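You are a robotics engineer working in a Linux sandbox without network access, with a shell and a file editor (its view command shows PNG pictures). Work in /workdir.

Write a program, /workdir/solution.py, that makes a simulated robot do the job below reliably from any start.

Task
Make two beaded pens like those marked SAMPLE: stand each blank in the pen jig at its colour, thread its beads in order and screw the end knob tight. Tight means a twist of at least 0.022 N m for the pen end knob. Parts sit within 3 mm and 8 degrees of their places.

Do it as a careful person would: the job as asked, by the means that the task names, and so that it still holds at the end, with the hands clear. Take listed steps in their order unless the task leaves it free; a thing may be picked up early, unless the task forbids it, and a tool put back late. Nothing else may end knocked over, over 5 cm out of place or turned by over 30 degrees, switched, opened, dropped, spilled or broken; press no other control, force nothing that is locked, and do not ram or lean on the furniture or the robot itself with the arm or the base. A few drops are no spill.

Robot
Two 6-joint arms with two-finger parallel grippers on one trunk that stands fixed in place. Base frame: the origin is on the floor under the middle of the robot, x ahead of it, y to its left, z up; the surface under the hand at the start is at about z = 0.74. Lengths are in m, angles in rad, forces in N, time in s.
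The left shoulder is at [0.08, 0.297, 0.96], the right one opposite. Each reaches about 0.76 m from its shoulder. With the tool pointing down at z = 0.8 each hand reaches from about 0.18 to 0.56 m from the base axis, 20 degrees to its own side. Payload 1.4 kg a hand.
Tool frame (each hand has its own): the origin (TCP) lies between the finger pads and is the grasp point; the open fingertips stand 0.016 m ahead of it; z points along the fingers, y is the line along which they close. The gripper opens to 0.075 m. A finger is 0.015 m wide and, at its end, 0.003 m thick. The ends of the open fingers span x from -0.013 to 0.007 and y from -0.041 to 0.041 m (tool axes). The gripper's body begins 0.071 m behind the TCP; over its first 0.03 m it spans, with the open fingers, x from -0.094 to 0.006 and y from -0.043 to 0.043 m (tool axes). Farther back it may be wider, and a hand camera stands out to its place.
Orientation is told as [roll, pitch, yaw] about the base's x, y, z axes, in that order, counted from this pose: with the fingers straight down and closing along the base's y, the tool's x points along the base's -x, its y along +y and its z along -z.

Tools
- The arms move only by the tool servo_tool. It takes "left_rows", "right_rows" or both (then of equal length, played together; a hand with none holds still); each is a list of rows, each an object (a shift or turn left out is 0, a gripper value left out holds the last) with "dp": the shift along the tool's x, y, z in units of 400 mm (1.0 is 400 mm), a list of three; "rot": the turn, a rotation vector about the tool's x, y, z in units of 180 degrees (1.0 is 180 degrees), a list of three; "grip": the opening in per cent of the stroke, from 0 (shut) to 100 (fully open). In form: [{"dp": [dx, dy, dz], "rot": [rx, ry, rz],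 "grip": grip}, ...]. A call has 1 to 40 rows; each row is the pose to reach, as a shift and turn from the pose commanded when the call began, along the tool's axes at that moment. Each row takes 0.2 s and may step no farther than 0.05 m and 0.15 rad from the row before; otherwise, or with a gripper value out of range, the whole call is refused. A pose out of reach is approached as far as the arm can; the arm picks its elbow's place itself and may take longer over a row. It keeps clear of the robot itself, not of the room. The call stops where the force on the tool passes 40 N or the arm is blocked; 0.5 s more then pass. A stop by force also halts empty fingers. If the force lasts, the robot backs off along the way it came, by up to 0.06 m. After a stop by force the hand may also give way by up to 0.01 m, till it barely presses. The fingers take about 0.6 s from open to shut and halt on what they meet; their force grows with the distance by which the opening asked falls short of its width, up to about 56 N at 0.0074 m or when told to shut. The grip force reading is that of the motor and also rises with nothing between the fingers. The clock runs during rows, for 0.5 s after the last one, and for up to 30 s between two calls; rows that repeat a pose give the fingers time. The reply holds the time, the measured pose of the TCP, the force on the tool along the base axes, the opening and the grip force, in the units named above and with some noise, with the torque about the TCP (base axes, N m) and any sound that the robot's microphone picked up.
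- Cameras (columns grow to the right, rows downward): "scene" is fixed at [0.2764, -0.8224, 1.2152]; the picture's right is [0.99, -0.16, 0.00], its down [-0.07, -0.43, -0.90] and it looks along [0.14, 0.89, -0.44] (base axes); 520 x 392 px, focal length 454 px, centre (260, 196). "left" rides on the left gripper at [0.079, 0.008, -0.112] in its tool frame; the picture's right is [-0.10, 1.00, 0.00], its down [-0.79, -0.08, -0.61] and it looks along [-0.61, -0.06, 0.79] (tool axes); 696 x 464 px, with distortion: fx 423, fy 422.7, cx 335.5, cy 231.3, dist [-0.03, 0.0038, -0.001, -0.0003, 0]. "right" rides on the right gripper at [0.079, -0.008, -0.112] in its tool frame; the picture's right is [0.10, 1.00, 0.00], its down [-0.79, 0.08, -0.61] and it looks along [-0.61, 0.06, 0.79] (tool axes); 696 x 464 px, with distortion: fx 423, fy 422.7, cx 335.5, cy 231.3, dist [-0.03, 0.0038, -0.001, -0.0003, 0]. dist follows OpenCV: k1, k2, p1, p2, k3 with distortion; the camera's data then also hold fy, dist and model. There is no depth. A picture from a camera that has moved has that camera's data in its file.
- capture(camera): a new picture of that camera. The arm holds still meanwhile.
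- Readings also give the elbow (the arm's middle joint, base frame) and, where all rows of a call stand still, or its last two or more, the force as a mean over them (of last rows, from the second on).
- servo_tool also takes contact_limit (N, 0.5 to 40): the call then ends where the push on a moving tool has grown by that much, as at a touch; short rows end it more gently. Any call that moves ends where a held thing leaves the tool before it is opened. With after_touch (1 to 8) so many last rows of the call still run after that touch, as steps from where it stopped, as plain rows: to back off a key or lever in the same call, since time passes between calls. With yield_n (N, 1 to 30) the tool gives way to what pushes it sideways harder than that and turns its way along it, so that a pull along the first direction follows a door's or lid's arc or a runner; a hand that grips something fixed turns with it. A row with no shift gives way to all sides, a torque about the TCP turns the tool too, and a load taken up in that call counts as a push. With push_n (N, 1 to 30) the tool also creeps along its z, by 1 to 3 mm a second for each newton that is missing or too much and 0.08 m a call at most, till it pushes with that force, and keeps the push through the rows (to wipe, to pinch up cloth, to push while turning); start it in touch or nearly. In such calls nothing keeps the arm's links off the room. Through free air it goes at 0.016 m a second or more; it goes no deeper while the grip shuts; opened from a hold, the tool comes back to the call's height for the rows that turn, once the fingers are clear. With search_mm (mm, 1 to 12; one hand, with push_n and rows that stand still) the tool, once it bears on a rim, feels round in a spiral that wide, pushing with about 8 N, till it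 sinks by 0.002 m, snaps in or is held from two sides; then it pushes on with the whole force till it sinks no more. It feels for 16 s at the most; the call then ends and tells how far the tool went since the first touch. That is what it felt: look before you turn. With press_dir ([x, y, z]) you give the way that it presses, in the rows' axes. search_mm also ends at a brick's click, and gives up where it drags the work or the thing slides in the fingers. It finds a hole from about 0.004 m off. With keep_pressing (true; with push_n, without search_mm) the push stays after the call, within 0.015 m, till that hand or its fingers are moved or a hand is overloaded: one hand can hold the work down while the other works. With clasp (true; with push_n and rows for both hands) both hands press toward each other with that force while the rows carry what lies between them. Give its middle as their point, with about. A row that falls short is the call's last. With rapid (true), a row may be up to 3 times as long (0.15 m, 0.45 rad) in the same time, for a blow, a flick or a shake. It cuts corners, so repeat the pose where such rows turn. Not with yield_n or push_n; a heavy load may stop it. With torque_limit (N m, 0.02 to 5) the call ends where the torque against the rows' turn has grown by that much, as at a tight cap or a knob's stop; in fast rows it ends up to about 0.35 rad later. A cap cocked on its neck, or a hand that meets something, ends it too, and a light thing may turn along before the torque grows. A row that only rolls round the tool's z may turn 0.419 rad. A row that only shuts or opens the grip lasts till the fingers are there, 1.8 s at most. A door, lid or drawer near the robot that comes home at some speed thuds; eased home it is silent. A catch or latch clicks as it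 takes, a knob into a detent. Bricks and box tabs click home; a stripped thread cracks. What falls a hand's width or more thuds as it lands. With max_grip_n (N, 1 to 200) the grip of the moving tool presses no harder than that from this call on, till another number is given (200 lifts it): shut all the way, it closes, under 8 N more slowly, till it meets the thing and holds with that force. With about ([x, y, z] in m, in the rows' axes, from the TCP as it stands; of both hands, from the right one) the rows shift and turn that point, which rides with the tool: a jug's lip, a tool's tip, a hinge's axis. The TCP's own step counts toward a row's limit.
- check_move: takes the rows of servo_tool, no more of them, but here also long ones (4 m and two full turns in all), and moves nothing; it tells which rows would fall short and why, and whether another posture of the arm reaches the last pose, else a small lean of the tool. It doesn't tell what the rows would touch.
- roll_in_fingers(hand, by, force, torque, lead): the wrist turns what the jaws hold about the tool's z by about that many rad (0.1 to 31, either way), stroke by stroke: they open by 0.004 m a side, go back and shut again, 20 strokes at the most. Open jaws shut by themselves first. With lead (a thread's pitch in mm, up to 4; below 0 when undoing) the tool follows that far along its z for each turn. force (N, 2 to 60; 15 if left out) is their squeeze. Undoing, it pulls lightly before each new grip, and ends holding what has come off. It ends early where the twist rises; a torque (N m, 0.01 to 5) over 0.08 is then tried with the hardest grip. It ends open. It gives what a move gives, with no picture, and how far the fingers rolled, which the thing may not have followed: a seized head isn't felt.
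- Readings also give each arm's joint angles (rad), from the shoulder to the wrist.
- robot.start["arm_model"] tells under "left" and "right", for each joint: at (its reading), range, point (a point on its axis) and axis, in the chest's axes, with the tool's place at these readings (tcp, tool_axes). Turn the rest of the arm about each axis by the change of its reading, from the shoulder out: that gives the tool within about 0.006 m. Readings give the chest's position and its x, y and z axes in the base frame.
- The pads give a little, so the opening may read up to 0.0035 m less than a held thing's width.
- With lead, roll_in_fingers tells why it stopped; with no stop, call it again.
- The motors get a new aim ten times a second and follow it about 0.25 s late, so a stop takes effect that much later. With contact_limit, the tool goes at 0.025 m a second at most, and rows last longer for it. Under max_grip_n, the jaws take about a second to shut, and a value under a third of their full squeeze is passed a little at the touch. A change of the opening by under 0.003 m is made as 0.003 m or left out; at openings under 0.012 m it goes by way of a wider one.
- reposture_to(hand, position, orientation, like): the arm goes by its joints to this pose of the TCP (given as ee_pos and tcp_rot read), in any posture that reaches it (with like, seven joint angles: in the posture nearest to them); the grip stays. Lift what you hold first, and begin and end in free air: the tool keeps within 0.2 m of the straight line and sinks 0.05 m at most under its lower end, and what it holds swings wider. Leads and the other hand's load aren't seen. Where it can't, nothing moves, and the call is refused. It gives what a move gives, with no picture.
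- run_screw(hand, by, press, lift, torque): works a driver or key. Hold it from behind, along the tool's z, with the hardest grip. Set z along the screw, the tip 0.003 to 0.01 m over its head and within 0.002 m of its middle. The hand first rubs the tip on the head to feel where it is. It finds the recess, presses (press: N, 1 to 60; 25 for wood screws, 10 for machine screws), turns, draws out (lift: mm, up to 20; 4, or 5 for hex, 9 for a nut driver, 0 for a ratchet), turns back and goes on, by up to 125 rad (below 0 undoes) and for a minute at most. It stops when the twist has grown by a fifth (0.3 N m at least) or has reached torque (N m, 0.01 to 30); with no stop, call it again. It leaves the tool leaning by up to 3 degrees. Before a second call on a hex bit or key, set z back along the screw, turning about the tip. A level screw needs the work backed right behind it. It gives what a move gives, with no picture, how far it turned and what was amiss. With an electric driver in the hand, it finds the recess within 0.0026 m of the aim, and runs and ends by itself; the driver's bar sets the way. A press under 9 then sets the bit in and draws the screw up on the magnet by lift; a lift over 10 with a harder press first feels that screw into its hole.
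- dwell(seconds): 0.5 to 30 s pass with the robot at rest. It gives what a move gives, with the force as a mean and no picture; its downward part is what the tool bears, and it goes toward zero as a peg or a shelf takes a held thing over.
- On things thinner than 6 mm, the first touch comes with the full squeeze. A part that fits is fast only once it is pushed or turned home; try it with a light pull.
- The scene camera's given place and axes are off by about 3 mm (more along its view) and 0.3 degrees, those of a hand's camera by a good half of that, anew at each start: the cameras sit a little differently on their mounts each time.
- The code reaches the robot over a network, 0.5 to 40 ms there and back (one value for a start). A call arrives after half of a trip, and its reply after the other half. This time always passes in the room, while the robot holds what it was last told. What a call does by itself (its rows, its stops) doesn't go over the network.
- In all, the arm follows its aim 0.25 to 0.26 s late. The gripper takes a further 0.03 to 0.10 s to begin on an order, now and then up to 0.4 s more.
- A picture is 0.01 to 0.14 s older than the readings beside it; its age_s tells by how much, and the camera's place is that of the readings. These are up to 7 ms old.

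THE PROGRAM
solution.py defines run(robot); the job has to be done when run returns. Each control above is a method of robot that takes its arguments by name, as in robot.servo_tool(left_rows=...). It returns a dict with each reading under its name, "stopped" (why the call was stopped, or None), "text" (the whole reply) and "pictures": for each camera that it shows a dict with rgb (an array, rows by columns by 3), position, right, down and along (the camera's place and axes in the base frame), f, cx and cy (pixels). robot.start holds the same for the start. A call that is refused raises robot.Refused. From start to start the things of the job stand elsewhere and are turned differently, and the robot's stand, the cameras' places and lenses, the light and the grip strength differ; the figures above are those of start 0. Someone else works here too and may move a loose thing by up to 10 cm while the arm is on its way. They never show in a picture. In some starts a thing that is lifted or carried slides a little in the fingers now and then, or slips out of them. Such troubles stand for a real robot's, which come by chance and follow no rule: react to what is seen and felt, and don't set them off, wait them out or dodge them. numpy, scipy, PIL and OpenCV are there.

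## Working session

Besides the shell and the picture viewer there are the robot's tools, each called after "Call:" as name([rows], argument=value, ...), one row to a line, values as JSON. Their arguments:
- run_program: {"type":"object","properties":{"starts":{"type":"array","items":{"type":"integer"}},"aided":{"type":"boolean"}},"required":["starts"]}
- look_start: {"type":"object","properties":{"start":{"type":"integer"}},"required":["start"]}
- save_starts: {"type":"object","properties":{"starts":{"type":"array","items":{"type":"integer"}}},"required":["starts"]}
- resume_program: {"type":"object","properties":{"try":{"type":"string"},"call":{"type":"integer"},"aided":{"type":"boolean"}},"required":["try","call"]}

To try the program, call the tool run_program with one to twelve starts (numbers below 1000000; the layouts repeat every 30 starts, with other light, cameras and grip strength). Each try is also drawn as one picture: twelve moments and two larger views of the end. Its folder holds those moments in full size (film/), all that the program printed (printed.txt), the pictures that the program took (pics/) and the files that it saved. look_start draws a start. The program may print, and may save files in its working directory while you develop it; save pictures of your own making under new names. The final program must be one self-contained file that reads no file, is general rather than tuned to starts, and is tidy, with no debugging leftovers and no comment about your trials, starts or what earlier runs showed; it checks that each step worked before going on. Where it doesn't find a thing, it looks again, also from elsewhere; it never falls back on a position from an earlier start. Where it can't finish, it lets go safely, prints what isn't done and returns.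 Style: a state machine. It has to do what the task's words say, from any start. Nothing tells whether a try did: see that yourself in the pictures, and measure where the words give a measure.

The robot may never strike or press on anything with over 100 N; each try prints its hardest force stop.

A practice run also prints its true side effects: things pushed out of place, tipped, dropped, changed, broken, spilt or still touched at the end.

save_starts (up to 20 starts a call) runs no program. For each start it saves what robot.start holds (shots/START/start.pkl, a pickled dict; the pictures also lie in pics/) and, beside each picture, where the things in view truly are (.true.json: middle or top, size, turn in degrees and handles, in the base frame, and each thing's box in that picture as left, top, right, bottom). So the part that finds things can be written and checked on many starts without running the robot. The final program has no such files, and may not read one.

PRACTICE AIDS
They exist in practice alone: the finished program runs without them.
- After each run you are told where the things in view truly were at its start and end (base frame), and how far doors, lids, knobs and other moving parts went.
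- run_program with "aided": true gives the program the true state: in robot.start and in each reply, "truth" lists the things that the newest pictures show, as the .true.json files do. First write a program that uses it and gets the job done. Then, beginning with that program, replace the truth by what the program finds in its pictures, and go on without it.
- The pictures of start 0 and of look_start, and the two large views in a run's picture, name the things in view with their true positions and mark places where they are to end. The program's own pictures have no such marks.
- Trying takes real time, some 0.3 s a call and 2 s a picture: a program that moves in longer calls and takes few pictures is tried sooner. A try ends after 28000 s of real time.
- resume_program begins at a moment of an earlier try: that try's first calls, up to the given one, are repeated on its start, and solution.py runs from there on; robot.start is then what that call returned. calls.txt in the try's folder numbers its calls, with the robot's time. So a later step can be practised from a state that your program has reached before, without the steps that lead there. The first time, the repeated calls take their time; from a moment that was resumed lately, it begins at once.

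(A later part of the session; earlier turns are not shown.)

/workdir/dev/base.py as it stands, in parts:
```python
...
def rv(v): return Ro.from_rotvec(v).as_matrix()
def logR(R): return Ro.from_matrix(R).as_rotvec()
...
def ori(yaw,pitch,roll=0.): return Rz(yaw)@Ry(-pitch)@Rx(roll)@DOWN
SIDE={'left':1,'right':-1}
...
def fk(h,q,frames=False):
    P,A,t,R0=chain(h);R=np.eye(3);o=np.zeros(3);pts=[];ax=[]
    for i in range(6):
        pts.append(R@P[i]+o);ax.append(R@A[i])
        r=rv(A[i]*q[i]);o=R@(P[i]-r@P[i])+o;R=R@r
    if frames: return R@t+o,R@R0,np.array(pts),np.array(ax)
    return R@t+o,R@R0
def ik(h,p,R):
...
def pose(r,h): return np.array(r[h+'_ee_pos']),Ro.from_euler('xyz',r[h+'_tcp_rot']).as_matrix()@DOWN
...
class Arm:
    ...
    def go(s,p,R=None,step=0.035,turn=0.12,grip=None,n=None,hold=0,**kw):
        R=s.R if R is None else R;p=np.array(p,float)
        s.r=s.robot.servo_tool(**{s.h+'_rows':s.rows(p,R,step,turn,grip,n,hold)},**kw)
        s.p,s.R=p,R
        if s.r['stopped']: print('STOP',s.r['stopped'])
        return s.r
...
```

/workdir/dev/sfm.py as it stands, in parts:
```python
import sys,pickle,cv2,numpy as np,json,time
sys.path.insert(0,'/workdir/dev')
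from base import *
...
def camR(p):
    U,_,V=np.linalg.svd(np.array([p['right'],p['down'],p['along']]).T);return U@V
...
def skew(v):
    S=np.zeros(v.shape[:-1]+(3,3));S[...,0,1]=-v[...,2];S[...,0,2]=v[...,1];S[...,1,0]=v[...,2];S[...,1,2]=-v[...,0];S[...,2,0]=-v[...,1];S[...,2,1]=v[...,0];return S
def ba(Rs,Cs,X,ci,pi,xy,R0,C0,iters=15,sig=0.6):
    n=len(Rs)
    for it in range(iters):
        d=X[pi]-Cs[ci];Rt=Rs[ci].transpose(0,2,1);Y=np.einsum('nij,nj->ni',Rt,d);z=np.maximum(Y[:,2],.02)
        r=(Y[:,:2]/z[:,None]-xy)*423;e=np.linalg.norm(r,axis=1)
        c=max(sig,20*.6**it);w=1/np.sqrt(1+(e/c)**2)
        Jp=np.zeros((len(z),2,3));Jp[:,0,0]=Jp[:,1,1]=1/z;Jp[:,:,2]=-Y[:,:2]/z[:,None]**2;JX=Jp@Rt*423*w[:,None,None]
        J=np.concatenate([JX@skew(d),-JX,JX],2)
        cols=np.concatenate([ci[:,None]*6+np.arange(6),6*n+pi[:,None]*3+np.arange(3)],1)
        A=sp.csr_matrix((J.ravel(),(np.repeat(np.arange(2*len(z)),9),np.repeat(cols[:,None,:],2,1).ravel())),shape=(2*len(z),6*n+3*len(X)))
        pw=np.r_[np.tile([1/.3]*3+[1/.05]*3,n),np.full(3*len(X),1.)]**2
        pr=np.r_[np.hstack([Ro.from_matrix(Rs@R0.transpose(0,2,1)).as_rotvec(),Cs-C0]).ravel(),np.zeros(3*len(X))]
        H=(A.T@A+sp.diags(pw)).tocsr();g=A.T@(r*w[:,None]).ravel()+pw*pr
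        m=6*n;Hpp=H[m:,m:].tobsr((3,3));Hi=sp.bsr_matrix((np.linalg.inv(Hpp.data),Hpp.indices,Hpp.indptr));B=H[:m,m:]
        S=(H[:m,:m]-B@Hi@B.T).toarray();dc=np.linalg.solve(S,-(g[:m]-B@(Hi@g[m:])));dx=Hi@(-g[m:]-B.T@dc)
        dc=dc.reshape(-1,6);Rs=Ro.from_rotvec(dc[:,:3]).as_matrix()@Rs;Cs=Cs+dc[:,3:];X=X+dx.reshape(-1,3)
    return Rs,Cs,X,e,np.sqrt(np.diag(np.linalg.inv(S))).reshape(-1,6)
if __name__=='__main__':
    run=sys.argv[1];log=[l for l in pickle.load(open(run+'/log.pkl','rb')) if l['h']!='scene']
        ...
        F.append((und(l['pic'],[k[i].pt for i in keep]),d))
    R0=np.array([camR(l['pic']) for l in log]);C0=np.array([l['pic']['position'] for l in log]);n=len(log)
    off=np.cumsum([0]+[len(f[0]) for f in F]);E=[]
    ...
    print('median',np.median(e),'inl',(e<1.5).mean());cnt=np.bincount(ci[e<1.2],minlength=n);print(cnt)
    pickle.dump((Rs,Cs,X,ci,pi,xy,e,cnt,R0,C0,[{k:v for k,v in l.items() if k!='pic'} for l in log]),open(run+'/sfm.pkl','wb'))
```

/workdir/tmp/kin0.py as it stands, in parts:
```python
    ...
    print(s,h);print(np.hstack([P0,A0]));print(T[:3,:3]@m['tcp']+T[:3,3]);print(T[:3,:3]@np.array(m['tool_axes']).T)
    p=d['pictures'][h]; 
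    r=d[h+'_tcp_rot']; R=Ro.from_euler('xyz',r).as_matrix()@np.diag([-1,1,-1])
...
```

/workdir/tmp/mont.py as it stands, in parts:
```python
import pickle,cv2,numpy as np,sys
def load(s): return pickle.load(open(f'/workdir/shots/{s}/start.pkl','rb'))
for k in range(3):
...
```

```bash
cd /workdir; cat > dev/kfit.py <<'E'
import sys,pickle,numpy as np
sys.path.insert(0,'/workdir/dev')
from base import *
from sfm import skew
np.set_printoptions(precision=2,suppress=True,linewidth=220)
def grav(h,q):
    p,R,P,A=fk(h,q,True)
    W=P[4];ms=[(1.3,(P[1]+P[2])/2,2),(1.0,(P[2]+P[3])/2,3),(.45,P[3]*.4+W*.6,4),(.4,W+R[:,2]*.02,5),(.7,W+R[:,2]*.08+R[:,0]*.005,6)]
    return np.array([sum(m*A[i]@np.cross(c-P[i],[0,0,-9.81]) for m,c,k in ms if k>i) for i in range(6)])
MOUNT={'left':(np.array([.079,.008,-.112]),np.array([[-.0975,.9952,0],[-.787,-.077,-.612],[-.609,-.0597,.791]]).T),'right':(np.array([.079,-.008,-.112]),np.array([[.0975,.9952,0],[-.787,.077,-.612],[-.609,.0597,.791]]).T)}
MOUNT={h:(a,Ro.from_matrix(b).as_matrix()) for h,(a,b) in MOUNT.items()}
if __name__=='__main__':
  for run in sys.argv[1:]:
    Rs,Cs,X,ci,pi,xy,e,cnt,R0,C0,log=pickle.load(open(run+'/sfm.pkl','rb'))
    n=len(log);H=[l['h'] for l in log];Q=np.array([ik(l['h'],*pose(l['r'],l['h'])) for l in log])
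    Qc=np.array([ik(l['h'],*l['cmd']) for l in log]);T=[pose(l['r'],l['h']) for l in log]
    for h in SIDE:
        I=[i for i in range(n) if H[i]==h]
        A=np.vstack([np.c_[T[i][1],np.eye(3)] for i in I]);b=np.concatenate([C0[i]-T[i][0] for i in I]);x=np.linalg.lstsq(A,b)[0];print(h,x*1e3,(A@x-b).std()*1e3,np.degrees(np.mean([logR(MOUNT[h][1].T@T[i][1].T@R0[i]) for i in I],0)))
    G=np.array([grav(h,q) for h,q in zip(H,Q)]);D=Qc-Q
    ok=e<1.5;ci,pi,xy=ci[ok],pi[ok],xy[ok];c=np.bincount(pi,minlength=len(X));ok=c[pi]>=4;ci,pi,xy=ci[ok],pi[ok],xy[ok];u,pi=np.unique(pi,return_inverse=True);X0=X[u]
    feats={'off':(np.ones((n,6)),.04),'grav':(G,.01),'bl':(np.tanh(D/.003),.005),'gbl':(np.tanh(G/.05),.01),'sin':(np.sin(Q),.01),'cos':(np.cos(Q),.01),'lin':(Q-Q.mean(0),.02),'s2':(np.sin(2*Q),.005),'c2':(np.cos(2*Q),.005)}
    import scipy.sparse as sp
    for names,base in [(['off'],0),(['off','grav'],0),(['off','grav','bl'],0),(['off','grav','bl','gbl'],0),(['off','grav','bl','lin'],0),(['off','grav','bl','sin','cos'],0),(['off','grav','bl'],1),(['off','grav','bl','gbl','sin','cos','s2','c2'],1)]:
        k=len(names)*6+12;sig=np.tile(np.r_[np.repeat([feats[f][1] for f in names],6),[.005]*3,[.002]*3,[.01*base+1e-7]*3,[.003*base+1e-7]*3],2);x=np.zeros(2*k);X=X0.copy()
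        for it in range(10):
            Rm=[];Cm=[];Jc=np.zeros((n,6,2*k))
            for i in range(n):
                o=0 if H[i]=='left' else k;a=x[o:o+k];Fq=np.hstack([np.diag(feats[f][0][i]) for f in names]);p,R,P,A=fk(H[i],Q[i]+Fq@a[:-12],True)
                c=p+R@(MOUNT[H[i]][0]+a[-9:-6]);Rb=rv(a[-6:-3]);Rm.append(Rb@R@rv(a[-12:-9])@MOUNT[H[i]][1]);Cm.append(Rb@(c-P[0])+P[0]+a[-3:])
                Jc[i,:,o:o+k-12]=np.vstack([A.T,np.cross(A,c-P).T])@Fq;Jc[i,:3,o+k-12:o+k-9]=R;Jc[i,3:,o+k-9:o+k-6]=R;Jc[i,:3,o+k-6:o+k-3]=np.eye(3);Jc[i,3:,o+k-6:o+k-3]=-skew(c-P[0]);Jc[i,3:,o+k-3:o+k]=np.eye(3)
            Rm=np.array(Rm);Cm=np.array(Cm)
            d=X[pi]-Cm[ci];Rt=Rm[ci].transpose(0,2,1);Y=np.einsum('nij,nj->ni',Rt,d);z=np.maximum(Y[:,2],.02)
            r=(Y[:,:2]/z[:,None]-xy)*423;ee=np.linalg.norm(r,axis=1);w=1/np.sqrt(1+(ee/max(2,30*.5**it))**2)*.3
            Jp=np.zeros((len(z),2,3));Jp[:,0,0]=Jp[:,1,1]=1/z;Jp[:,:,2]=-Y[:,:2]/z[:,None]**2;JX=Jp@Rt*423*w[:,None,None]
            Ja=(np.concatenate([JX@skew(d),-JX],2)@Jc[ci]).reshape(-1,2*k)
            B=sp.csr_matrix((JX.ravel(),(np.repeat(np.arange(2*len(z)),3),np.repeat((pi[:,None]*3+np.arange(3))[:,None,:],2,1).ravel())))
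            Hpp=(B.T@B+sp.eye(B.shape[1])).tobsr((3,3));Hi=sp.bsr_matrix((np.linalg.inv(Hpp.data),Hpp.indices,Hpp.indptr));W=B.T@Ja;rw=(r*w[:,None]).ravel();gp=B.T@rw
            S=Ja.T@Ja+np.diag(sig**-2.)-W.T@(Hi@W);dx=np.linalg.solve(S,-(Ja.T@rw+x/sig**2-W.T@(Hi@gp)));x+=dx;X+=(Hi@(-gp-W@dx)).reshape(-1,3)
        print(run,names,base,'median px',np.median(ee).round(2),'p90',np.percentile(ee,90).round(2))
        for a in (x[:k],x[k:]): print('   ',*[f'{f} {np.degrees(a[6*j:6*j+6])}' for j,f in enumerate(names[:6])],'cam',np.degrees(a[-12:-9]),a[-9:-6]*1e3,*(['base',np.degrees(a[-6:-3]),a[-3:]*1e3] if base else []))
E
python3 dev/kfit.py runs/005_start0 runs/005_start1 runs/005_start8
```

```text
left [  78.95    7.67 -112.37   -1.4     0.76    0.65] 0.1631090091260379 [-0.05  0.03 -0.02]
right [  78.91   -7.79 -112.42   -0.29    0.43   -0.4 ] 0.1666070149568566 [-0.04  0.   -0.04]
runs/005_start0 ['off'] 0 median px 1.31 p90 2.8
    off [-0.01  1.74 -0.58  1.11  0.91 -2.04] cam [-0.32 -0.2   0.01] [-1.4   0.44 -3.16]
    off [-0.25  1.19  0.19 -0.01 -1.12  2.89] cam [-0.18  0.    0.18] [-0.8  -3.11  0.41]
runs/005_start0 ['off', 'grav'] 0 median px 1.21 p90 2.7
    off [-0.06  0.2   1.04  0.97  0.93 -1.89] grav [ 0.    0.08 -0.18  0.49  0.84 -0.02] cam [-0.33 -0.01  0.02] [-2.21  0.16 -0.02]
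    off [-0.03  0.39 -0.14  0.34 -1.1   2.89] grav [0.   0.04 0.03 0.65 0.94 0.02] cam [-0.04 -0.09  0.15] [-0.86 -2.38  5.28]
runs/005_start0 ['off', 'grav', 'bl'] 0 median px 1.0 p90 2.07
    off [-0.15  0.32  0.7   0.89  0.91 -1.96] grav [ 0.    0.06 -0.1   0.42  0.91 -0.02] bl [-0.13 -0.06 -0.    0.04 -0.02 -0.03] cam [-0.27 -0.06  0.01] [-1.91  0.39 -0.24]
    off [-0.06  0.63 -0.3   0.21 -1.11  2.87] grav [0.   0.03 0.07 0.5  0.93 0.03] bl [-0.12 -0.05 -0.03 -0.04 -0.01 -0.04] cam [ 0.01 -0.19  0.15] [-0.45 -2.26  4.28]
runs/005_start0 ['off', 'grav', 'bl', 'gbl'] 0 median px 0.97 p90 2.05
    off [-0.12  0.21  0.69  1.02  0.9  -1.94] grav [ 0.    0.07 -0.12  0.46  0.68 -0.  ] bl [-0.13 -0.06 -0.    0.04 -0.02 -0.03] gbl [ 0.    0.01  0.04 -0.04  0.03 -0.04] cam [-0.25 -0.04  0.01] [-2.04  0.43 -0.41]
    off [-0.07  0.57 -0.41  0.3  -1.13  2.88] grav [0.   0.03 0.1  0.31 0.77 0.01] bl [-0.12 -0.04 -0.03 -0.04 -0.01 -0.05] gbl [ 0.    0.04 -0.03  0.1   0.04  0.16] cam [ 0.03 -0.18  0.14] [-0.77 -2.05  3.81]
runs/005_start0 ['off', 'grav', 'bl', 'lin'] 0 median px 0.96 p90 1.99
    off [-0.1   0.77  0.04  1.29  0.88 -1.9 ] grav [ 0.   -0.01  0.03 -0.08  0.07 -0.04] bl [-0.13 -0.06 -0.    0.05 -0.02 -0.04] lin [ 0.04  0.45 -0.21 -0.61 -0.62  0.03] cam [-0.27 -0.05  0.02] [-1.7   0.19  0.18]
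    off [-0.08 -2.06 -0.09  0.91 -1.15  2.87] grav [ 0.    0.28 -0.02  0.57 -0.04  0.06] bl [-0.12 -0.05 -0.03 -0.04 -0.02 -0.04] lin [ 0.33 -1.03  0.47  0.09 -0.71  0.06] cam [ 0.09 -0.14  0.13] [-0.3  -1.86  5.6 ]
runs/005_start0 ['off', 'grav', 'bl', 'sin', 'cos'] 0 median px 0.94 p90 1.96
    off [ 0.63  0.14  0.95  0.91  1.03 -1.88] grav [ 0.    0.09 -0.16  0.03  0.06 -0.05] bl [-0.13 -0.06 -0.01  0.04 -0.02 -0.03] sin [-0.42 -0.52 -0.06  0.01 -0.12 -0.  ] cos [-0.46 -0.26  0.25  0.75  0.57 -0.02] cam [-0.26 -0.06  0.01] [-1.82  0.22 -0.2 ]
    off [ 0.44 -1.14  0.04  0.36 -0.46  2.86] grav [ 0.    0.15 -0.07  0.74  0.07  0.07] bl [-0.12 -0.04 -0.03 -0.03 -0.01 -0.04] sin [-0.01 -0.15  0.14  0.59 -0.76  0.19] cos [-0.74  0.29 -0.28  0.43  0.61  0.01] cam [ 0.21 -0.23  0.1 ] [-0.09 -1.33  5.15]
runs/005_start0 ['off', 'grav', 'bl'] 1 median px 0.98 p90 2.06
    off [ 0.03  0.98  0.51  0.73  0.9  -1.95] grav [ 0.    0.05 -0.09  0.48  1.22 -0.04] bl [-0.13 -0.06 -0.    0.04 -0.01 -0.03] cam [-0.27 -0.03  0.01] [-1.86  0.3   0.59] base [-0.16 -0.42 -0.  ] [-0.12 -0.09  1.08]
    off [-0.24 -0.44  0.09  0.39 -1.11  2.87] grav [0.   0.05 0.04 0.4  0.44 0.08] bl [-0.12 -0.05 -0.03 -0.04 -0.01 -0.05] cam [ 0.01 -0.33  0.14] [ 0.3  -2.18  3.42] base [-0.35  0.52 -0.02] [ 0.12  0.09 -1.08]
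runs/005_start0 ['off', 'grav', 'bl', 'gbl', 'sin', 'cos', 's2', 'c2'] 1 median px 0.91 p90 1.92
    off [ 0.3   0.06  0.78  1.03  0.74 -1.6 ] grav [ 0.    0.13 -0.2   0.27 -0.16 -0.01] bl [-0.13 -0.06 -0.01  0.04 -0.01 -0.04] gbl [ 0.    0.    0.05 -0.05  0.03 -0.28] sin [-0.07 -0.32  0.02 -0.16  0.07 -0.19] cos [-0.07  0.06  0.21  0.4   0.3  -0.37] cam [-0.3  -0.05  0.03] [-1.58 -0.1   0.88] base [-0.37 -0.15 -0.02] [-0.04  1.19  1.67]
    off [-0.06 -1.38 -0.67  1.46 -0.8   3.08] grav [ 0.    0.21  0.    0.17 -0.18  0.02] bl [-0.12 -0.04 -0.02 -0.03 -0.01 -0.05] gbl [ 0.   -0.09 -0.04  0.09  0.    0.32] sin [ 0.49 -0.19 -0.17  0.3  -0.29 -0.02] cos [-0.16 -0.05 -0.88 -0.06  0.11 -0.21] cam [ 0.26 -0.19  0.09] [-0.49 -0.85  3.02] base [-0.35  0.16 -0.  ] [ 0.04 -1.19 -1.67]
left [  78.89    7.87 -112.58   -1.39    1.02    0.52] 0.17424151423980816 [ 0.02 -0.04 -0.02]
right [  78.94   -7.71 -112.56   -0.12    0.56   -0.55] 0.18601538861353842 [ 0.03 -0.02 -0.  ]
runs/005_start1 ['off'] 0 median px 1.32 p90 3.48
    off [-1.69  1.45 -0.61  3.07  1.29 -5.68] cam [-0.08  0.16  0.1 ] [-0.29 -0.35 -3.7 ]
    off [ 1.7   0.25  0.39 -2.7  -0.76  2.01] cam [-0.13 -0.13  0.05] [ 3.31 -0.63 -3.41]
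runs/005_start1 ['off', 'grav'] 0 median px 1.28 p90 3.35
    off [-1.55  0.94  0.9   3.34  1.33 -5.51] grav [ 0.    0.03 -0.37  1.02  1.43 -0.05] cam [-0.03  0.22  0.09] [-0.7  -0.21  1.8 ]
    off [ 1.61  0.07  0.16 -2.67 -0.76  1.97] grav [0.   0.03 0.02 0.44 0.31 0.01] cam [-0.03 -0.04  0.03] [ 2.91 -0.25 -0.97]
runs/005_start1 ['off', 'grav', 'bl'] 0 median px 1.03 p90 2.85
    off [-1.52  1.2   0.86  3.37  1.32 -5.43] grav [ 0.    0.03 -0.38  0.99  1.4  -0.01] bl [-0.16 -0.06 -0.01 -0.03 -0.08 -0.03] cam [0.09 0.3  0.08] [-1.23  0.05  1.49]
    off [ 1.46  0.25  0.2  -2.5  -0.8   1.87] grav [ 0.    0.03 -0.03  0.6   0.72  0.06] bl [-0.14 -0.04  0.01  0.05  0.03  0.  ] cam [ 0.01 -0.12  0.01] [ 3.99  0.17 -1.  ]
runs/005_start1 ['off', 'grav', 'bl', 'gbl'] 0 median px 1.02 p90 2.88
    off [-1.46  1.21  0.68  3.38  1.32 -5.41] grav [ 0.    0.02 -0.37  0.88  1.02  0.  ] bl [-0.16 -0.07 -0.01 -0.03 -0.08 -0.03] gbl [0.   0.08 0.04 0.08 0.07 0.08] cam [0.06 0.23 0.08] [-1.28  0.03  1.77]
    off [ 1.43  0.11  0.22 -2.48 -0.8   1.86] grav [ 0.    0.04 -0.03  0.62  0.6   0.01] bl [-0.13 -0.04  0.02  0.06  0.03  0.  ] gbl [ 0.    0.01  0.01 -0.01  0.03  0.21] cam [ 0.02 -0.15  0.01] [ 4.08  0.13 -0.77]
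runs/005_start1 ['off', 'grav', 'bl', 'lin'] 0 median px 1.02 p90 2.8
    off [-1.6   2.09  0.33  3.42  1.3  -5.45] grav [ 0.   -0.11 -0.25  0.97  0.49 -0.01] bl [-0.16 -0.06 -0.01 -0.03 -0.07 -0.03] lin [-0.17  1.13  0.02  0.03 -0.5  -0.05] cam [0.07 0.41 0.09] [-2.27 -0.17  0.84]
    off [ 1.57 -0.41 -0.87 -1.78 -0.8   1.9 ] grav [ 0.    0.1   0.06  0.02  0.9  -0.05] bl [-0.13 -0.04  0.01  0.06  0.03  0.02] lin [-0.27 -0.77 -0.3  -0.82  0.05 -0.21] cam [ 0.07 -0.05  0.01] [ 2.86  0.3  -0.79]
runs/005_start1 ['off', 'grav', 'bl', 'sin', 'cos'] 0 median px 0.98 p90 2.74
    off [-2.87 -0.91  0.44  2.98  1.33 -5.43] grav [ 0.    0.14 -0.08  0.29  0.52  0.  ] bl [-0.16 -0.06 -0.02 -0.04 -0.09 -0.04] sin [ 0.63  0.03 -1.15  0.43 -0.03 -0.25] cos [ 1.18  0.93 -0.36  0.43  0.39 -0.08] cam [0.13 0.46 0.09] [-2.58 -0.21 -0.27]
    off [ 1.71  0.24 -1.48 -1.34 -0.62  1.77] grav [ 0.   -0.05  0.16 -0.07  0.5  -0.01] bl [-0.13 -0.04  0.01  0.05  0.04  0.02] sin [-0.33  0.48  0.17 -0.87 -0.21 -0.17] cos [-0.14  0.34  0.47  0.67  0.19  0.28] cam [ 0.17 -0.11 -0.01] [ 2.78  0.7  -0.7 ]
runs/005_start1 ['off', 'grav', 'bl'] 1 median px 1.03 p90 2.86
    off [-1.37  1.06  0.93  3.38  1.32 -5.42] grav [ 0.    0.03 -0.39  0.97  1.33 -0.01] bl [-0.16 -0.06 -0.01 -0.03 -0.08 -0.03] cam [0.1  0.28 0.08] [-1.06  0.07  1.41] base [0.07 0.03 0.09] [ 0.38  0.07 -0.13]
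    off [ 1.32  0.24  0.21 -2.52 -0.8   1.87] grav [ 0.    0.03 -0.04  0.58  0.66  0.06] bl [-0.14 -0.04  0.01  0.05  0.03  0.  ] cam [ 0.01 -0.14  0.01] [ 4.17  0.19 -1.08] base [-0.05  0.    0.08] [-0.38 -0.07  0.13]
runs/005_start1 ['off', 'grav', 'bl', 'gbl', 'sin', 'cos', 's2', 'c2'] 1 median px 0.98 p90 2.61
    off [-2.13  0.05 -0.55  2.93  1.27 -5.43] grav [0.   0.02 0.19 0.02 0.5  0.  ] bl [-0.16 -0.06 -0.02 -0.04 -0.09 -0.05] gbl [ 0.    0.   -0.03  0.03 -0.03  0.03] sin [ 0.15  0.08 -0.86  0.16  0.02 -0.26] cos [ 0.24  0.34  0.28  0.    0.14 -0.21] cam [0.17 0.28 0.08] [-1.86  0.06  0.27] base [-0.2   0.28  0.13] [ 0.49 -0.73  1.45]
    off [ 1.31  0.86 -1.99 -1.13 -0.55  1.7 ] grav [ 0.   -0.13  0.25 -0.19  0.3  -0.  ] bl [-0.13 -0.04  0.01  0.05  0.04  0.02] gbl [ 0.    0.05 -0.12  0.03 -0.   -0.03] sin [-0.34  0.47  0.17 -0.7  -0.29 -0.11] cos [ 0.23  0.1  -0.5   0.74 -0.38  0.39] cam [ 0.15 -0.05 -0.01] [ 1.95  0.65 -1.18] base [-0.31 -0.35  0.08] [-0.5   0.73 -1.45]
left [  78.97    7.69 -112.39   -0.98    0.63    0.47] 0.16943264635629549 [-0.08  0.03  0.02]
right [  78.97   -7.74 -112.5    -0.11    0.35   -0.34] 0.15122692995817685 [-0.08 -0.01 -0.03]
runs/005_start8 ['off'] 0 median px 1.32 p90 3.1
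    off [ 3.04  1.32 -1.1  -2.93  0.36  1.58] cam [-0.01 -0.32  0.01] [ 0.68 -0.82 -6.47]
    off [-2.47  0.92  0.47  2.68  1.45 -1.75] cam [-0.23 -0.01  0.01] [ 0.5 -0.9 -5.4]
runs/005_start8 ['off', 'grav'] 0 median px 1.29 p90 3.03
    off [ 2.93 -0.13  0.86 -3.4   0.38  1.73] grav [ 0.    0.07 -0.17  0.43  1.07 -0.02] cam [-0.05 -0.14  0.03] [ 0.15 -1.21 -2.79]
    off [-2.2   1.07  0.48  2.97  1.45 -1.72] grav [ 0.    0.01 -0.1   0.61  0.98 -0.06] cam [-0.19 -0.09  0.01] [ 0.79 -0.79 -1.12]
runs/005_start8 ['off', 'grav', 'bl'] 0 median px 0.99 p90 2.12
    off [ 3.05 -0.25  1.09 -3.45  0.34  1.8 ] grav [ 0.    0.07 -0.2   0.45  0.81  0.02] bl [-0.17 -0.05 -0.01  0.01 -0.   -0.  ] cam [-0.05 -0.11  0.03] [-0.5  -1.4  -3.06]
    off [-2.39  0.89  0.41  2.94  1.42 -1.77] grav [ 0.    0.02 -0.04  0.5   1.12 -0.03] bl [-0.12 -0.06  0.01  0.06 -0.01 -0.01] cam [-0.13 -0.12 -0.02] [ 1.26 -0.35 -2.75]
runs/005_start8 ['off', 'grav', 'bl', 'gbl'] 0 median px 0.9 p90 2.02
    off [ 3.13 -0.44  1.04 -3.29  0.29  1.87] grav [ 0.    0.08 -0.21  0.5  -0.    0.01] bl [-0.18 -0.05 -0.01 -0.   -0.02 -0.01] gbl [ 0.   -0.03  0.06 -0.01  0.14  0.23] cam [-0.05 -0.1   0.03] [-0.66 -1.34 -2.54]
    off [-2.42  0.74  0.15  2.98  1.39 -1.78] grav [ 0.    0.02  0.02  0.2   0.8  -0.  ] bl [-0.12 -0.05  0.01  0.05  0.   -0.  ] gbl [ 0.    0.05  0.01  0.21  0.11 -0.01] cam [-0.1  -0.13 -0.02] [ 0.56 -0.19 -3.54]
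runs/005_start8 ['off', 'grav', 'bl', 'lin'] 0 median px 0.98 p90 2.11
    off [ 3.15  0.61  0.97 -3.69  0.3   1.78] grav [ 0.   -0.02 -0.13  0.46  0.71  0.07] bl [-0.17 -0.05 -0.01  0.   -0.   -0.01] lin [ 0.1   0.7   0.08  0.11 -0.1   0.1 ] cam [-0.07 -0.14  0.04] [ 0.19 -1.52 -2.78]
    off [-2.49  1.26  0.71  2.68  1.39 -1.76] grav [ 0.   -0.05 -0.    0.64  0.49  0.03] bl [-0.12 -0.06  0.01  0.06 -0.01 -0.03] lin [ 0.33  0.71  0.15  0.22 -0.45  0.16] cam [-0.11 -0.16 -0.02] [ 1.79 -0.22 -2.26]
runs/005_start8 ['off', 'grav', 'bl', 'sin', 'cos'] 0 median px 0.89 p90 1.94
    off [ 0.49 -0.84  0.59 -3.45  0.85  1.66] grav [ 0.    0.12 -0.05  0.01  0.89  0.12] bl [-0.18 -0.05 -0.02 -0.02 -0.02 -0.02] sin [ 1.77  0.05 -0.41  0.23 -0.53  0.11] cos [ 1.98  0.17 -0.39  0.08  0.    0.03] cam [ 0.03 -0.1   0.03] [ 0.21 -1.16 -4.33]
    off [-1.96  0.16  1.51  1.51  1.82 -1.73] grav [ 0.    0.05 -0.16  0.89  0.49  0.04] bl [-0.12 -0.06  0.01  0.06 -0.01 -0.02] sin [ 0.01  0.23 -0.29  1.41 -0.47  0.21] cos [-0.67  0.11 -0.31  0.54  0.29 -0.13] cam [-0.03 -0.12 -0.04] [ 1.5   0.11 -3.54]
runs/005_start8 ['off', 'grav', 'bl'] 1 median px 0.98 p90 2.11
    off [ 2.78  0.16  0.94 -3.68  0.35  1.79] grav [ 0.    0.06 -0.16  0.5   1.09  0.01] bl [-0.17 -0.05 -0.01  0.01 -0.   -0.01] cam [-0.04 -0.14  0.03] [-0.15 -1.33 -1.77] base [-0.26 -0.1  -0.17] [-0.81 -0.13  1.56]
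    off [-2.21  0.44  0.66  3.11  1.43 -1.79] grav [ 0.    0.03 -0.08  0.48  0.9   0.01] bl [-0.12 -0.06  0.01  0.06 -0.01 -0.01] cam [-0.17 -0.09 -0.01] [ 1.04 -0.42 -3.7 ] base [-0.27  0.01 -0.14] [ 0.81  0.14 -1.56]
runs/005_start8 ['off', 'grav', 'bl', 'gbl', 'sin', 'cos', 's2', 'c2'] 1 median px 0.82 p90 1.86
    off [ 1.45 -0.21 -0.06 -3.45  0.35  1.45] grav [ 0.    0.05  0.08 -0.06  0.83  0.03] bl [-0.19 -0.05 -0.02 -0.02 -0.02 -0.01] gbl [ 0.   -0.01 -0.   -0.01  0.06  0.63] sin [ 0.37  0.13 -0.1  -0.26  0.01 -0.07] cos [ 0.62  0.07 -0.06  0.07 -0.16  0.42] cam [ 0.09 -0.28  0.02] [ 1.06 -0.92 -3.53] base [-0.34  0.24 -0.09] [-0.45  0.14  1.92]
    off [-1.85  0.76 -0.53  3.58  1.43 -1.87] grav [ 0.    0.01  0.14 -0.26  0.54  0.  ] bl [-0.12 -0.06  0.01  0.07 -0.   -0.01] gbl [ 0.    0.05 -0.03  0.21  0.11  0.03] sin [ 0.45  0.36 -0.25 -0.38 -0.01 -0.03] cos [-0.51 -0.2   0.22  0.37 -0.09  0.15] cam [-0.07 -0.   -0.03] [ 0.04 -0.02 -5.2 ] base [-0.43 -0.33 -0.12] [ 0.45 -0.14 -1.92]
```

```bash
cd /workdir; cat > tmp/t3.py <<'E'
import pickle,cv2,numpy as np
D=[pickle.load(open(f'/workdir/shots/{s}/start.pkl','rb')) for s in range(30)]
ims=[]
for s in range(10):
    p=D[s]['pictures']
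    ims.append(np.vstack([cv2.resize(p[h]['rgb'][150:210,x:x+50],None,fx=4,fy=4,interpolation=cv2.INTER_CUBIC) for h,x in (('left',195),('left',420),('right',205),('right',435))]))
cv2.imwrite('tmp/a.png',np.hstack(ims)[...,::-1])
E
python3 tmp/t3.py
cat > tmp/t4.py <<'E'
import sys,pickle,cv2,numpy as np
sys.path.insert(0,'/workdir/dev')
from sfm import *
out=[]
for s in range(30):
    p=pickle.load(open(f'/workdir/shots/{s}/start.pkl','rb'))['pictures'];row=[]
    # orthophoto at the jig top
    xs=np.arange(.75,.3,-.002);ys=np.arange(.15,-.25,-.002);G=np.stack(np.meshgrid(xs,ys,indexing='ij'),-1);G=np.dstack([G,np.full(G.shape[:2],.79)])
    c=p['scene'];Y=(G-c['position'])@camR(c);u=(Y[...,0]/Y[...,2]*c['f']+c['cx']).astype('f4');v=(Y[...,1]/Y[...,2]*c['f']+c['cy']).astype('f4')
    im=cv2.remap(c['rgb'],u,v,cv2.INTER_LINEAR)
    for x in (.5,.6): cv2.line(im,(0,int((.75-x)/.002)),(400,int((.75-x)/.002)),(0,255,0),1)
    for y in (0,-.1): cv2.line(im,(int((.15-y)/.002),0),(int((.15-y)/.002),400),(0,255,0),1)
    cv2.putText(im,str(s),(3,15),0,.6,(255,255,0),2);out.append(im)
cv2.imwrite('tmp/b.png',np.vstack([np.hstack(out[i:i+10]) for i in (0,10,20)])[...,::-1])
E
python3 tmp/t4.py
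```

```text
(no output)
```

View /workdir/tmp/a.png

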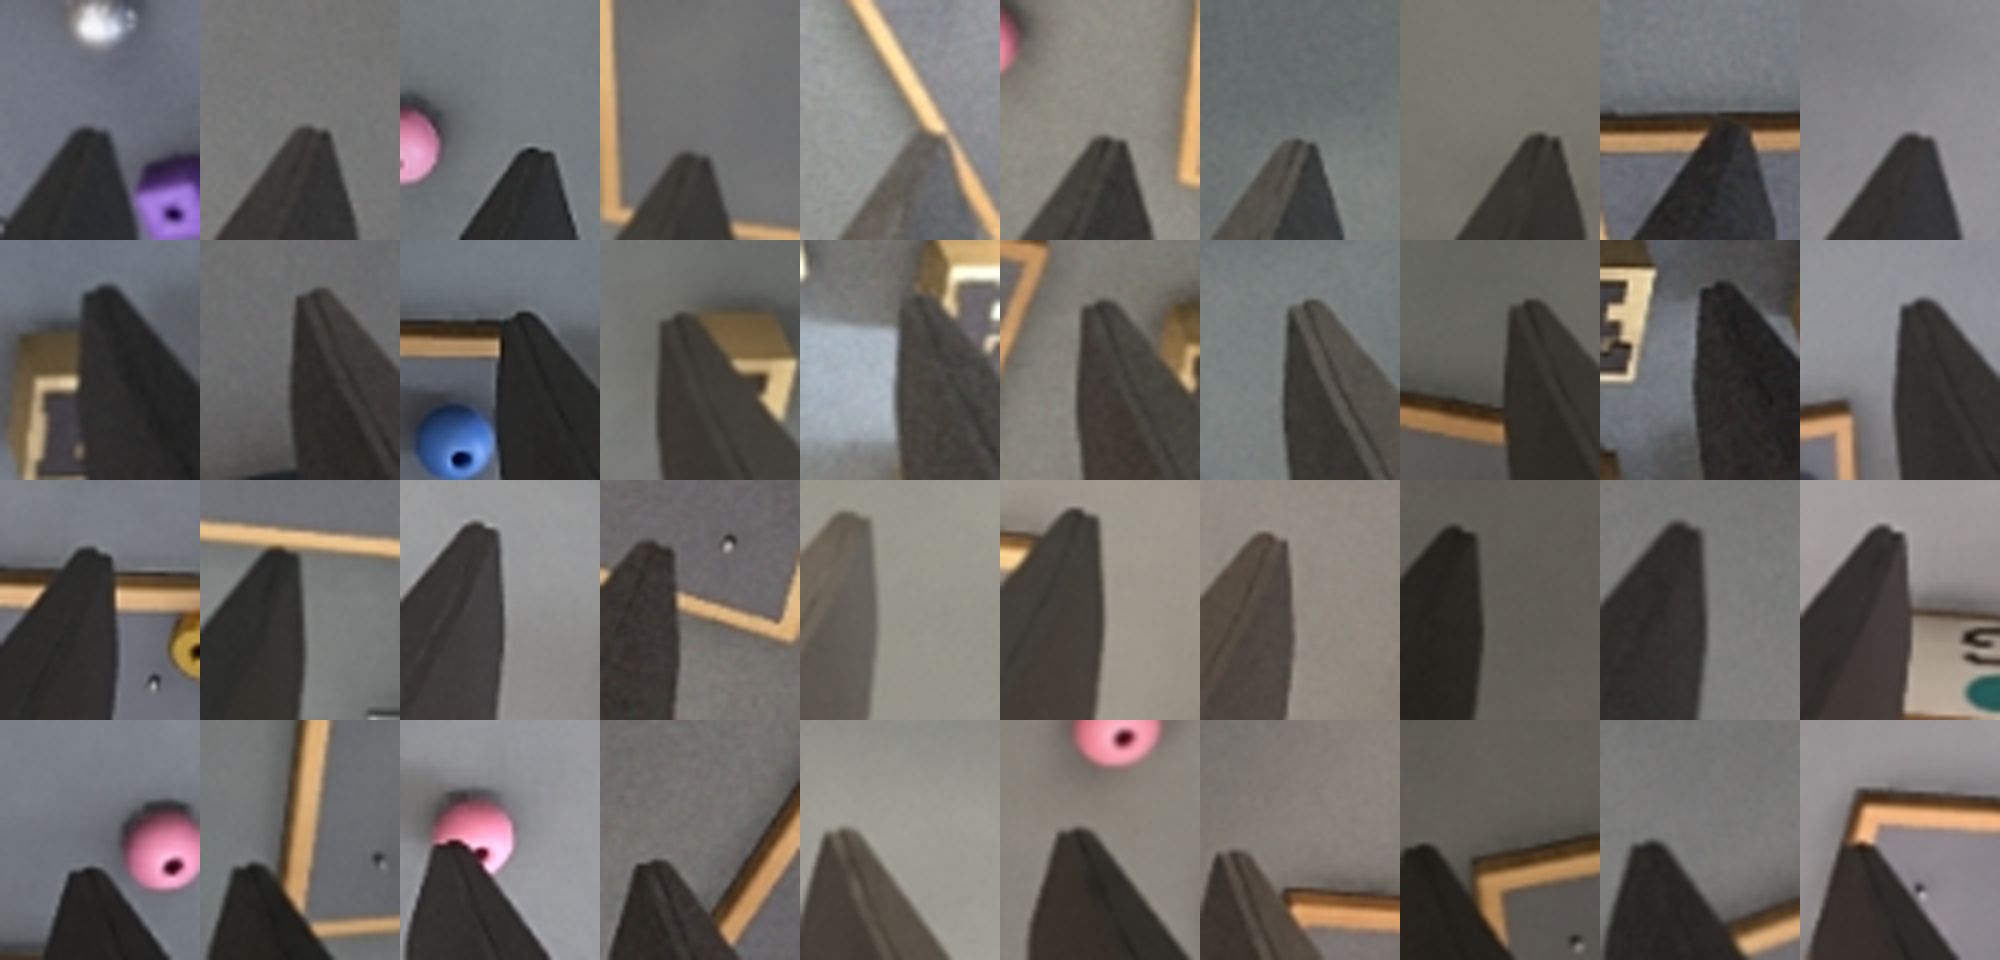

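View /workdir/tmp/b.png

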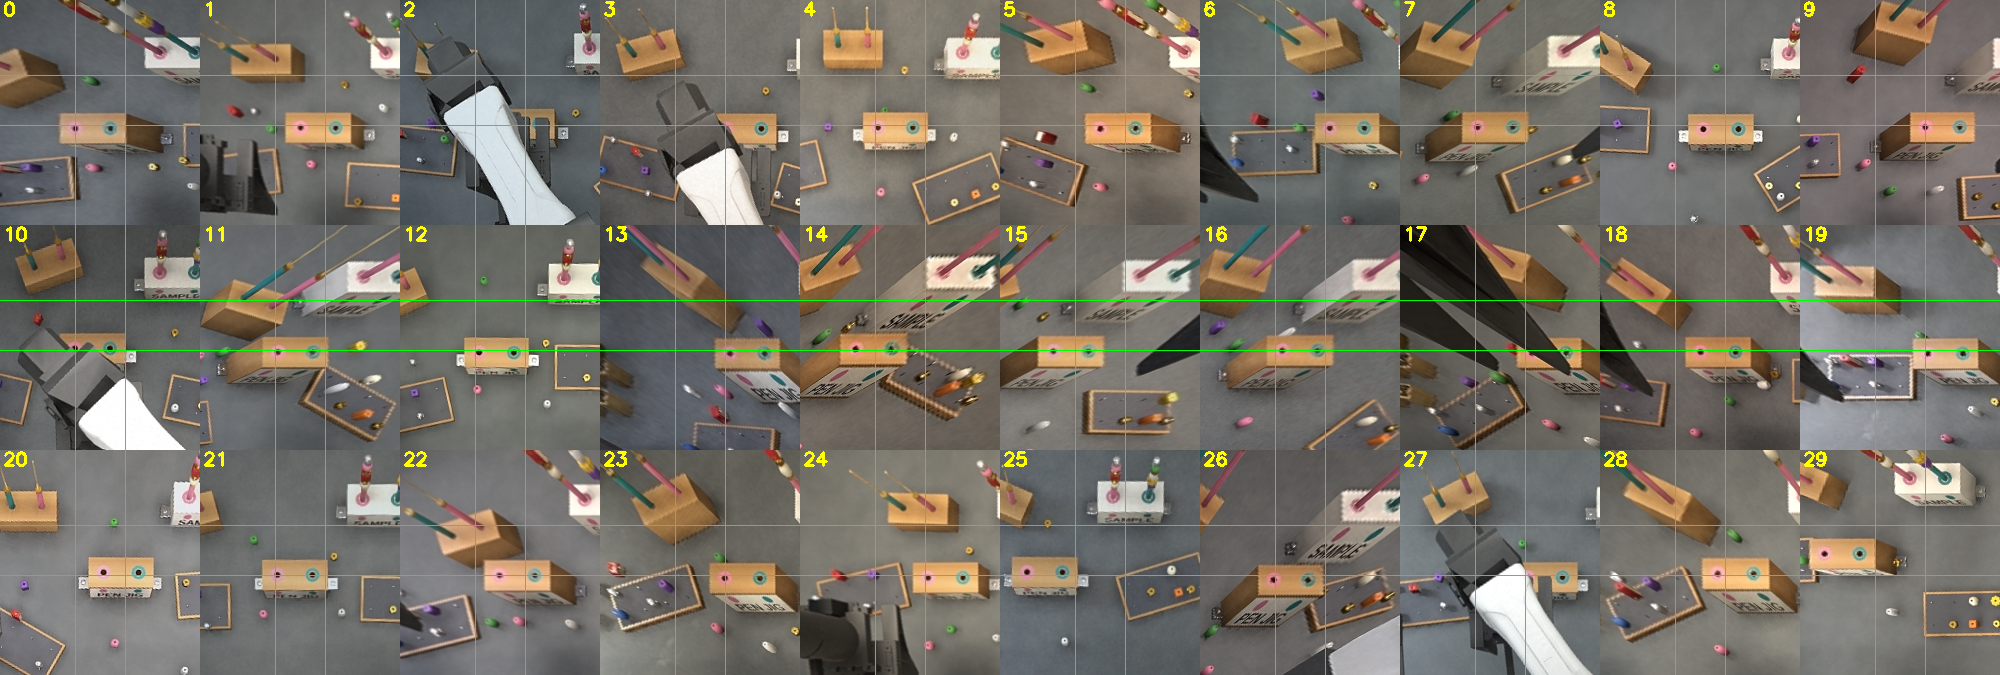

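```bash
cd /workdir; cat > solution.py <<'E'
import sys,time,os,pickle
sys.path.insert(0,'/workdir/dev')
from base import *
np.set_printoptions(precision=2,suppress=True,linewidth=200)
def run(robot):
    a=Arm(robot,'right');h='right';log=[]
    Arm(robot,'left').go([.25,.42,1.0],ori(0,0))
    p=np.array([.47,-.06,.95]);R=ori(np.radians(30),np.radians(30))
    a.go(p,R);q0=ik(h,p,R)
    for j in range(6):
        q=q0.copy()
        for d in [-1.5]+[.15]*14+[-.15]*14+[.9]:
            q[j]+=np.radians(d);r=a.go(*fk(h,q));log.append((j,q.copy(),ik(h,*pose(r,h)),r['right_contact_force']))
    for k in range(3):
        r=robot.dwell(seconds=2);log.append((6,q.copy(),ik(h,*pose(r,h)),r['right_contact_force']))
    pickle.dump(log,open('log.pkl','wb'))
E
```

```text
(no output)
```

Call:
run_program(starts=[0,1])

```text
start 0: the program ran to its end; ended at 141 s after 185 calls; force stops 0; side effects: none; picture: runs/006_start0/film.png
truly, at the start (base frame, m): pink pen blank middle [0.628, 0.148, 0.827], turned -69.0 degrees; cream ball bead middle [0.507, -0.273, 0.756], turned -90.0 degrees; gold spacer bead middle [0.331, -0.286, 0.744], turned -99.0 degrees; red book bead middle [0.427, 0.199, 0.759], turned -85.0 degrees; gold spacer bead middle [0.435, -0.091, 0.744], turned 151.0 degrees; pink ball bead middle [0.433, 0.034, 0.748], turned 176.0 degrees; teal pen blank middle [0.606, 0.204, 0.827], turned -69.0 degrees; purple cube bead middle [0.431, 0.153, 0.755], turned -85.0 degrees; yellow daisy bead middle [0.397, -0.357, 0.745], turned 22.0 degrees; white barrel bead middle [0.39, -0.192, 0.75], turned 99.0 degrees; gold spacer bead middle [0.447, -0.168, 0.752], turned 131.0 degrees; green ball bead middle [0.623, 0.038, 0.748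], turned 132.0 degrees; pen end knob middle [0.423, 0.244, 0.756], turned -85.0 degrees; pen end knob middle [0.383, 0.149, 0.756], turned -85.0 degrees; blue ball bead middle [0.375, 0.24, 0.756], turned -85.0 degrees; bead board middle [0.405, 0.174, 0.746], turned -85.0 degrees
truly, at the end (base frame, m): pink pen blank middle [0.628, 0.148, 0.827], turned -69.0 degrees; cream ball bead middle [0.507, -0.273, 0.756], turned -90.0 degrees; gold spacer bead middle [0.331, -0.286, 0.744], turned -99.0 degrees; red book bead middle [0.427, 0.199, 0.759], turned -85.0 degrees; gold spacer bead middle [0.435, -0.091, 0.744], turned 151.0 degrees; pink ball bead middle [0.433, 0.034, 0.748], turned 176.0 degrees; teal pen blank middle [0.606, 0.204, 0.827], turned -69.0 degrees; purple cube bead middle [0.431, 0.153, 0.755], turned -85.0 degrees; yellow daisy bead middle [0.397, -0.357, 0.745], turned 22.0 degrees; white barrel bead middle [0.39, -0.192, 0.75], turned 99.0 degrees; gold spacer bead middle [0.447, -0.168, 0.752], turned 131.0 degrees; green ball bead middle [0.623, 0.038, 0.748], turned 132.0 degrees; pen end knob middle [0.423, 0.244, 0.756], turned -85.0 degrees; pen end knob middle [0.383, 0.149, 0.756], turned -85.0 degrees; bead board middle [0.483, -0.25, 0.746], turned -90.0 degrees; orange cube bead middle [0.459, -0.273, 0.755], turned -90.0 degrees

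start 1: the program ran to its end; ended at 145 s after 185 calls; force stops 0; side effects: none; picture: runs/006_start1/film.png
truly, at the start (base frame, m): pink pen blank middle [0.64, 0.003, 0.827], turned -89.0 degrees; cream ball bead middle [0.47, -0.26, 0.749], turned 15.0 degrees; gold spacer bead middle [0.368, -0.295, 0.752], turned -36.0 degrees; red book bead middle [0.543, 0.109, 0.751], turned 36.0 degrees; gold spacer bead middle [0.604, -0.115, 0.744], turned 174.0 degrees; pink ball bead middle [0.434, -0.049, 0.748], turned -141.0 degrees; teal pen blank middle [0.639, 0.063, 0.827], turned -89.0 degrees; purple cube bead middle [0.446, 0.069, 0.755], turned 180.0 degrees; yellow daisy bead middle [0.534, -0.414, 0.745], turned -87.0 degrees; white barrel bead middle [0.551, -0.202, 0.75], turned -9.0 degrees; gold spacer bead middle [0.355, -0.149, 0.752], turned 22.0 degrees; green ball bead middle [0.508, 0.036, 0.748], turned -17.0 degrees; pen end knob middle [0.546, 0.071, 0.748], turned -146.0 degrees; pen end knob middle [0.389, 0.086, 0.756], turned -82.0 degrees; orange cube bead middle [0.362, -0.232, 0.755], turned -93.0 degrees; bead board middle [0.387, -0.21, 0.746], turned -93.0 degrees
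truly, at the end (base frame, m): pink pen blank middle [0.64, 0.003, 0.827], turned -89.0 degrees; cream ball bead middle [0.47, -0.26, 0.749], turned 15.0 degrees; gold spacer bead middle [0.368, -0.295, 0.752], turned -36.0 degrees; red book bead middle [0.543, 0.109, 0.751], turned 36.0 degrees; gold spacer bead middle [0.604, -0.115, 0.744], turned 174.0 degrees; pink ball bead middle [0.434, -0.049, 0.748], turned -141.0 degrees; teal pen blank middle [0.639, 0.063, 0.827], turned -89.0 degrees; purple cube bead middle [0.446, 0.069, 0.755], turned 180.0 degrees; yellow daisy bead middle [0.534, -0.414, 0.745], turned -87.0 degrees; white barrel bead middle [0.551, -0.202, 0.75], turned -9.0 degrees; gold spacer bead middle [0.355, -0.149, 0.752], turned 22.0 degrees; green ball bead middle [0.508, 0.036, 0.748], turned -17.0 degrees; pen end knob middle [0.546, 0.071, 0.748], turned -146.0 degrees; pen end knob middle [0.389, 0.086, 0.756], turned -82.0 degrees; bead board middle [0.387, -0.21, 0.746], turned -93.0 degrees; bead board middle [0.41, 0.112, 0.746], turned -82.0 degrees
```

```bash
cd /workdir; python3 -c "import matplotlib" ; cat > tmp/t5.py <<'E'
import pickle,numpy as np
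np.set_printoptions(precision=2,suppress=True,linewidth=250)
for s in (0,1):
    log=pickle.load(open(f'runs/006_start{s}/log.pkl','rb'))
    for j in range(6):
        L=[l for l in log if l[0]==j];c=np.degrees([l[1][j] for l in L]);m=np.degrees([l[2][j] for l in L])
        print(j,' '.join('%5.2f'%x for x in m-c[-1]))
    print('c',' '.join('%5.2f'%x for x in c-c[-1]))
    print([np.degrees(l[2]-l[1]) for l in log[-3:]])
E
python3 tmp/t5.py
```

```text
0 -0.71 -0.51 -0.67 -0.49 -0.46 -0.31 -0.27 -0.06  0.05  0.21  0.45  0.69  0.86  0.92  0.96  0.86  0.90  0.70  0.60  0.58  0.48  0.16  0.11 -0.05 -0.20 -0.42 -0.45 -0.52 -0.80 -0.18
1 -0.45 -0.44 -0.35 -0.36 -0.38 -0.44 -0.25 -0.03 -0.12 -0.01  0.45  0.40  0.44  0.39  1.04  0.92  0.94  0.96  0.95  0.61  0.71  0.50  0.49  0.25  0.18  0.09 -0.25 -0.22 -0.64 -0.20
2 -0.98 -1.04 -0.46 -0.10 -0.17  0.37  0.34  0.26  0.51  0.67  0.79  0.65  0.91  1.48  1.61  1.31  0.65  0.72  0.32  0.06  0.02 -0.01 -0.23  0.22  0.22 -0.36 -0.56 -0.42 -0.86 -0.18
3 -0.91 -1.08 -0.72 -0.64 -0.67 -0.57 -0.35  0.08  0.01 -0.01 -0.01  1.05  1.03  1.04  1.22  1.20  1.20  1.24  1.26  0.65  0.66  0.65  0.32 -0.51 -0.36 -0.40 -0.97 -1.03 -1.01 -0.07
4 -0.73 -0.79 -0.73 -0.73 -0.32 -0.13 -0.29 -0.29 -0.29  0.17  0.21  0.86  0.92  0.92  0.92  0.91  0.91  0.91  0.91  0.68  0.70 -0.11 -0.08 -0.11 -0.11 -0.06 -0.06 -0.63 -0.63  0.01
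5 -0.67 -0.76 -0.68 -0.68 -0.25 -0.31 -0.31  0.20  0.20  0.20  0.20  0.55  0.60  1.04  1.03  0.97  0.96  0.95  0.52  0.52  0.52  0.08  0.16  0.16  0.07 -0.03 -0.03 -0.30 -0.72 -0.26
c -0.90 -0.75 -0.60 -0.45 -0.30 -0.15  0.00  0.15  0.30  0.45  0.60  0.75  0.90  1.05  1.20  1.05  0.90  0.75  0.60  0.45  0.30  0.15 -0.00 -0.15 -0.30 -0.45 -0.60 -0.75 -0.90  0.00
[array([-0.  , -0.22,  0.57, -0.66,  0.01, -0.27]), array([-0.  , -0.22,  0.57, -0.66,  0.01, -0.27]), array([ 0.  , -0.13,  0.4 , -0.47,  0.02, -0.26])]
0 -1.05 -1.02 -0.74 -0.64 -0.56 -0.36 -0.14 -0.09  0.02  0.18  0.46  0.54  0.72  0.91  1.20  1.13  0.95  0.84  0.81  0.63  0.59  0.42  0.28  0.09  0.02 -0.45 -0.53 -0.55 -0.78 -0.10
1 -0.47 -0.57 -0.49 -0.52 -0.44 -0.47 -0.46  0.01 -0.09  0.15  0.40  0.31  0.85  0.83  0.80  0.88  0.97  0.83  0.94  0.53  0.50  0.59  0.18  0.11  0.01  0.05 -0.33 -0.42 -0.32 -0.46
2 -0.30 -0.15 -0.49 -0.38  0.19  0.44  0.36  0.15  0.70  0.69  0.52  0.73  1.36  1.47  1.73  1.79  0.90  1.05  0.38  0.39 -0.09 -0.06 -0.31 -0.32 -0.28 -0.05 -0.35 -0.70 -1.29  0.15
3 -0.36 -0.32 -0.47 -0.49 -0.61 -0.47 -0.55  0.16  0.14  0.17 -0.01  0.62  0.56  0.56  1.05  1.10  1.12  0.68  0.69  0.65  0.61  0.17  0.20  0.24 -0.67 -0.45 -0.49 -1.23 -1.12 -0.25
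4 -0.90 -0.88 -0.88 -0.89 -0.20 -0.19 -0.23  0.03 -0.03  0.10  0.88  0.88  0.85  0.85  1.15  1.14  1.17  0.90  0.91  0.97  0.34  0.40  0.45  0.45 -0.48 -0.40 -0.40 -0.40 -0.31 -0.08
5 -0.34 -0.33 -0.48 -0.46 -0.37  0.03  0.03  0.03  0.03  0.37  0.29  0.29  0.70  0.70  1.10  1.08  1.06  1.07  0.64  0.64  0.59  0.59  0.18  0.18 -0.23 -0.22 -0.22 -0.73 -0.74 -0.33
c -0.90 -0.75 -0.60 -0.45 -0.30 -0.15  0.00  0.15  0.30  0.45  0.60  0.75  0.90  1.05  1.20  1.05  0.90  0.75  0.60  0.45  0.30  0.15 -0.00 -0.15 -0.30 -0.45 -0.60 -0.75 -0.90  0.00
[array([ 0.03, -0.07,  0.19, -0.32,  0.03, -0.33]), array([ 0.03, -0.07,  0.19, -0.32,  0.03, -0.33]), array([ 0.03,  0.04,  0.01, -0.14,  0.03, -0.33])]Traceback (most recent call last):
  File "<string>", line 1, in <module>
    import matplotlib
ModuleNotFoundError: No module named 'matplotlib'
```

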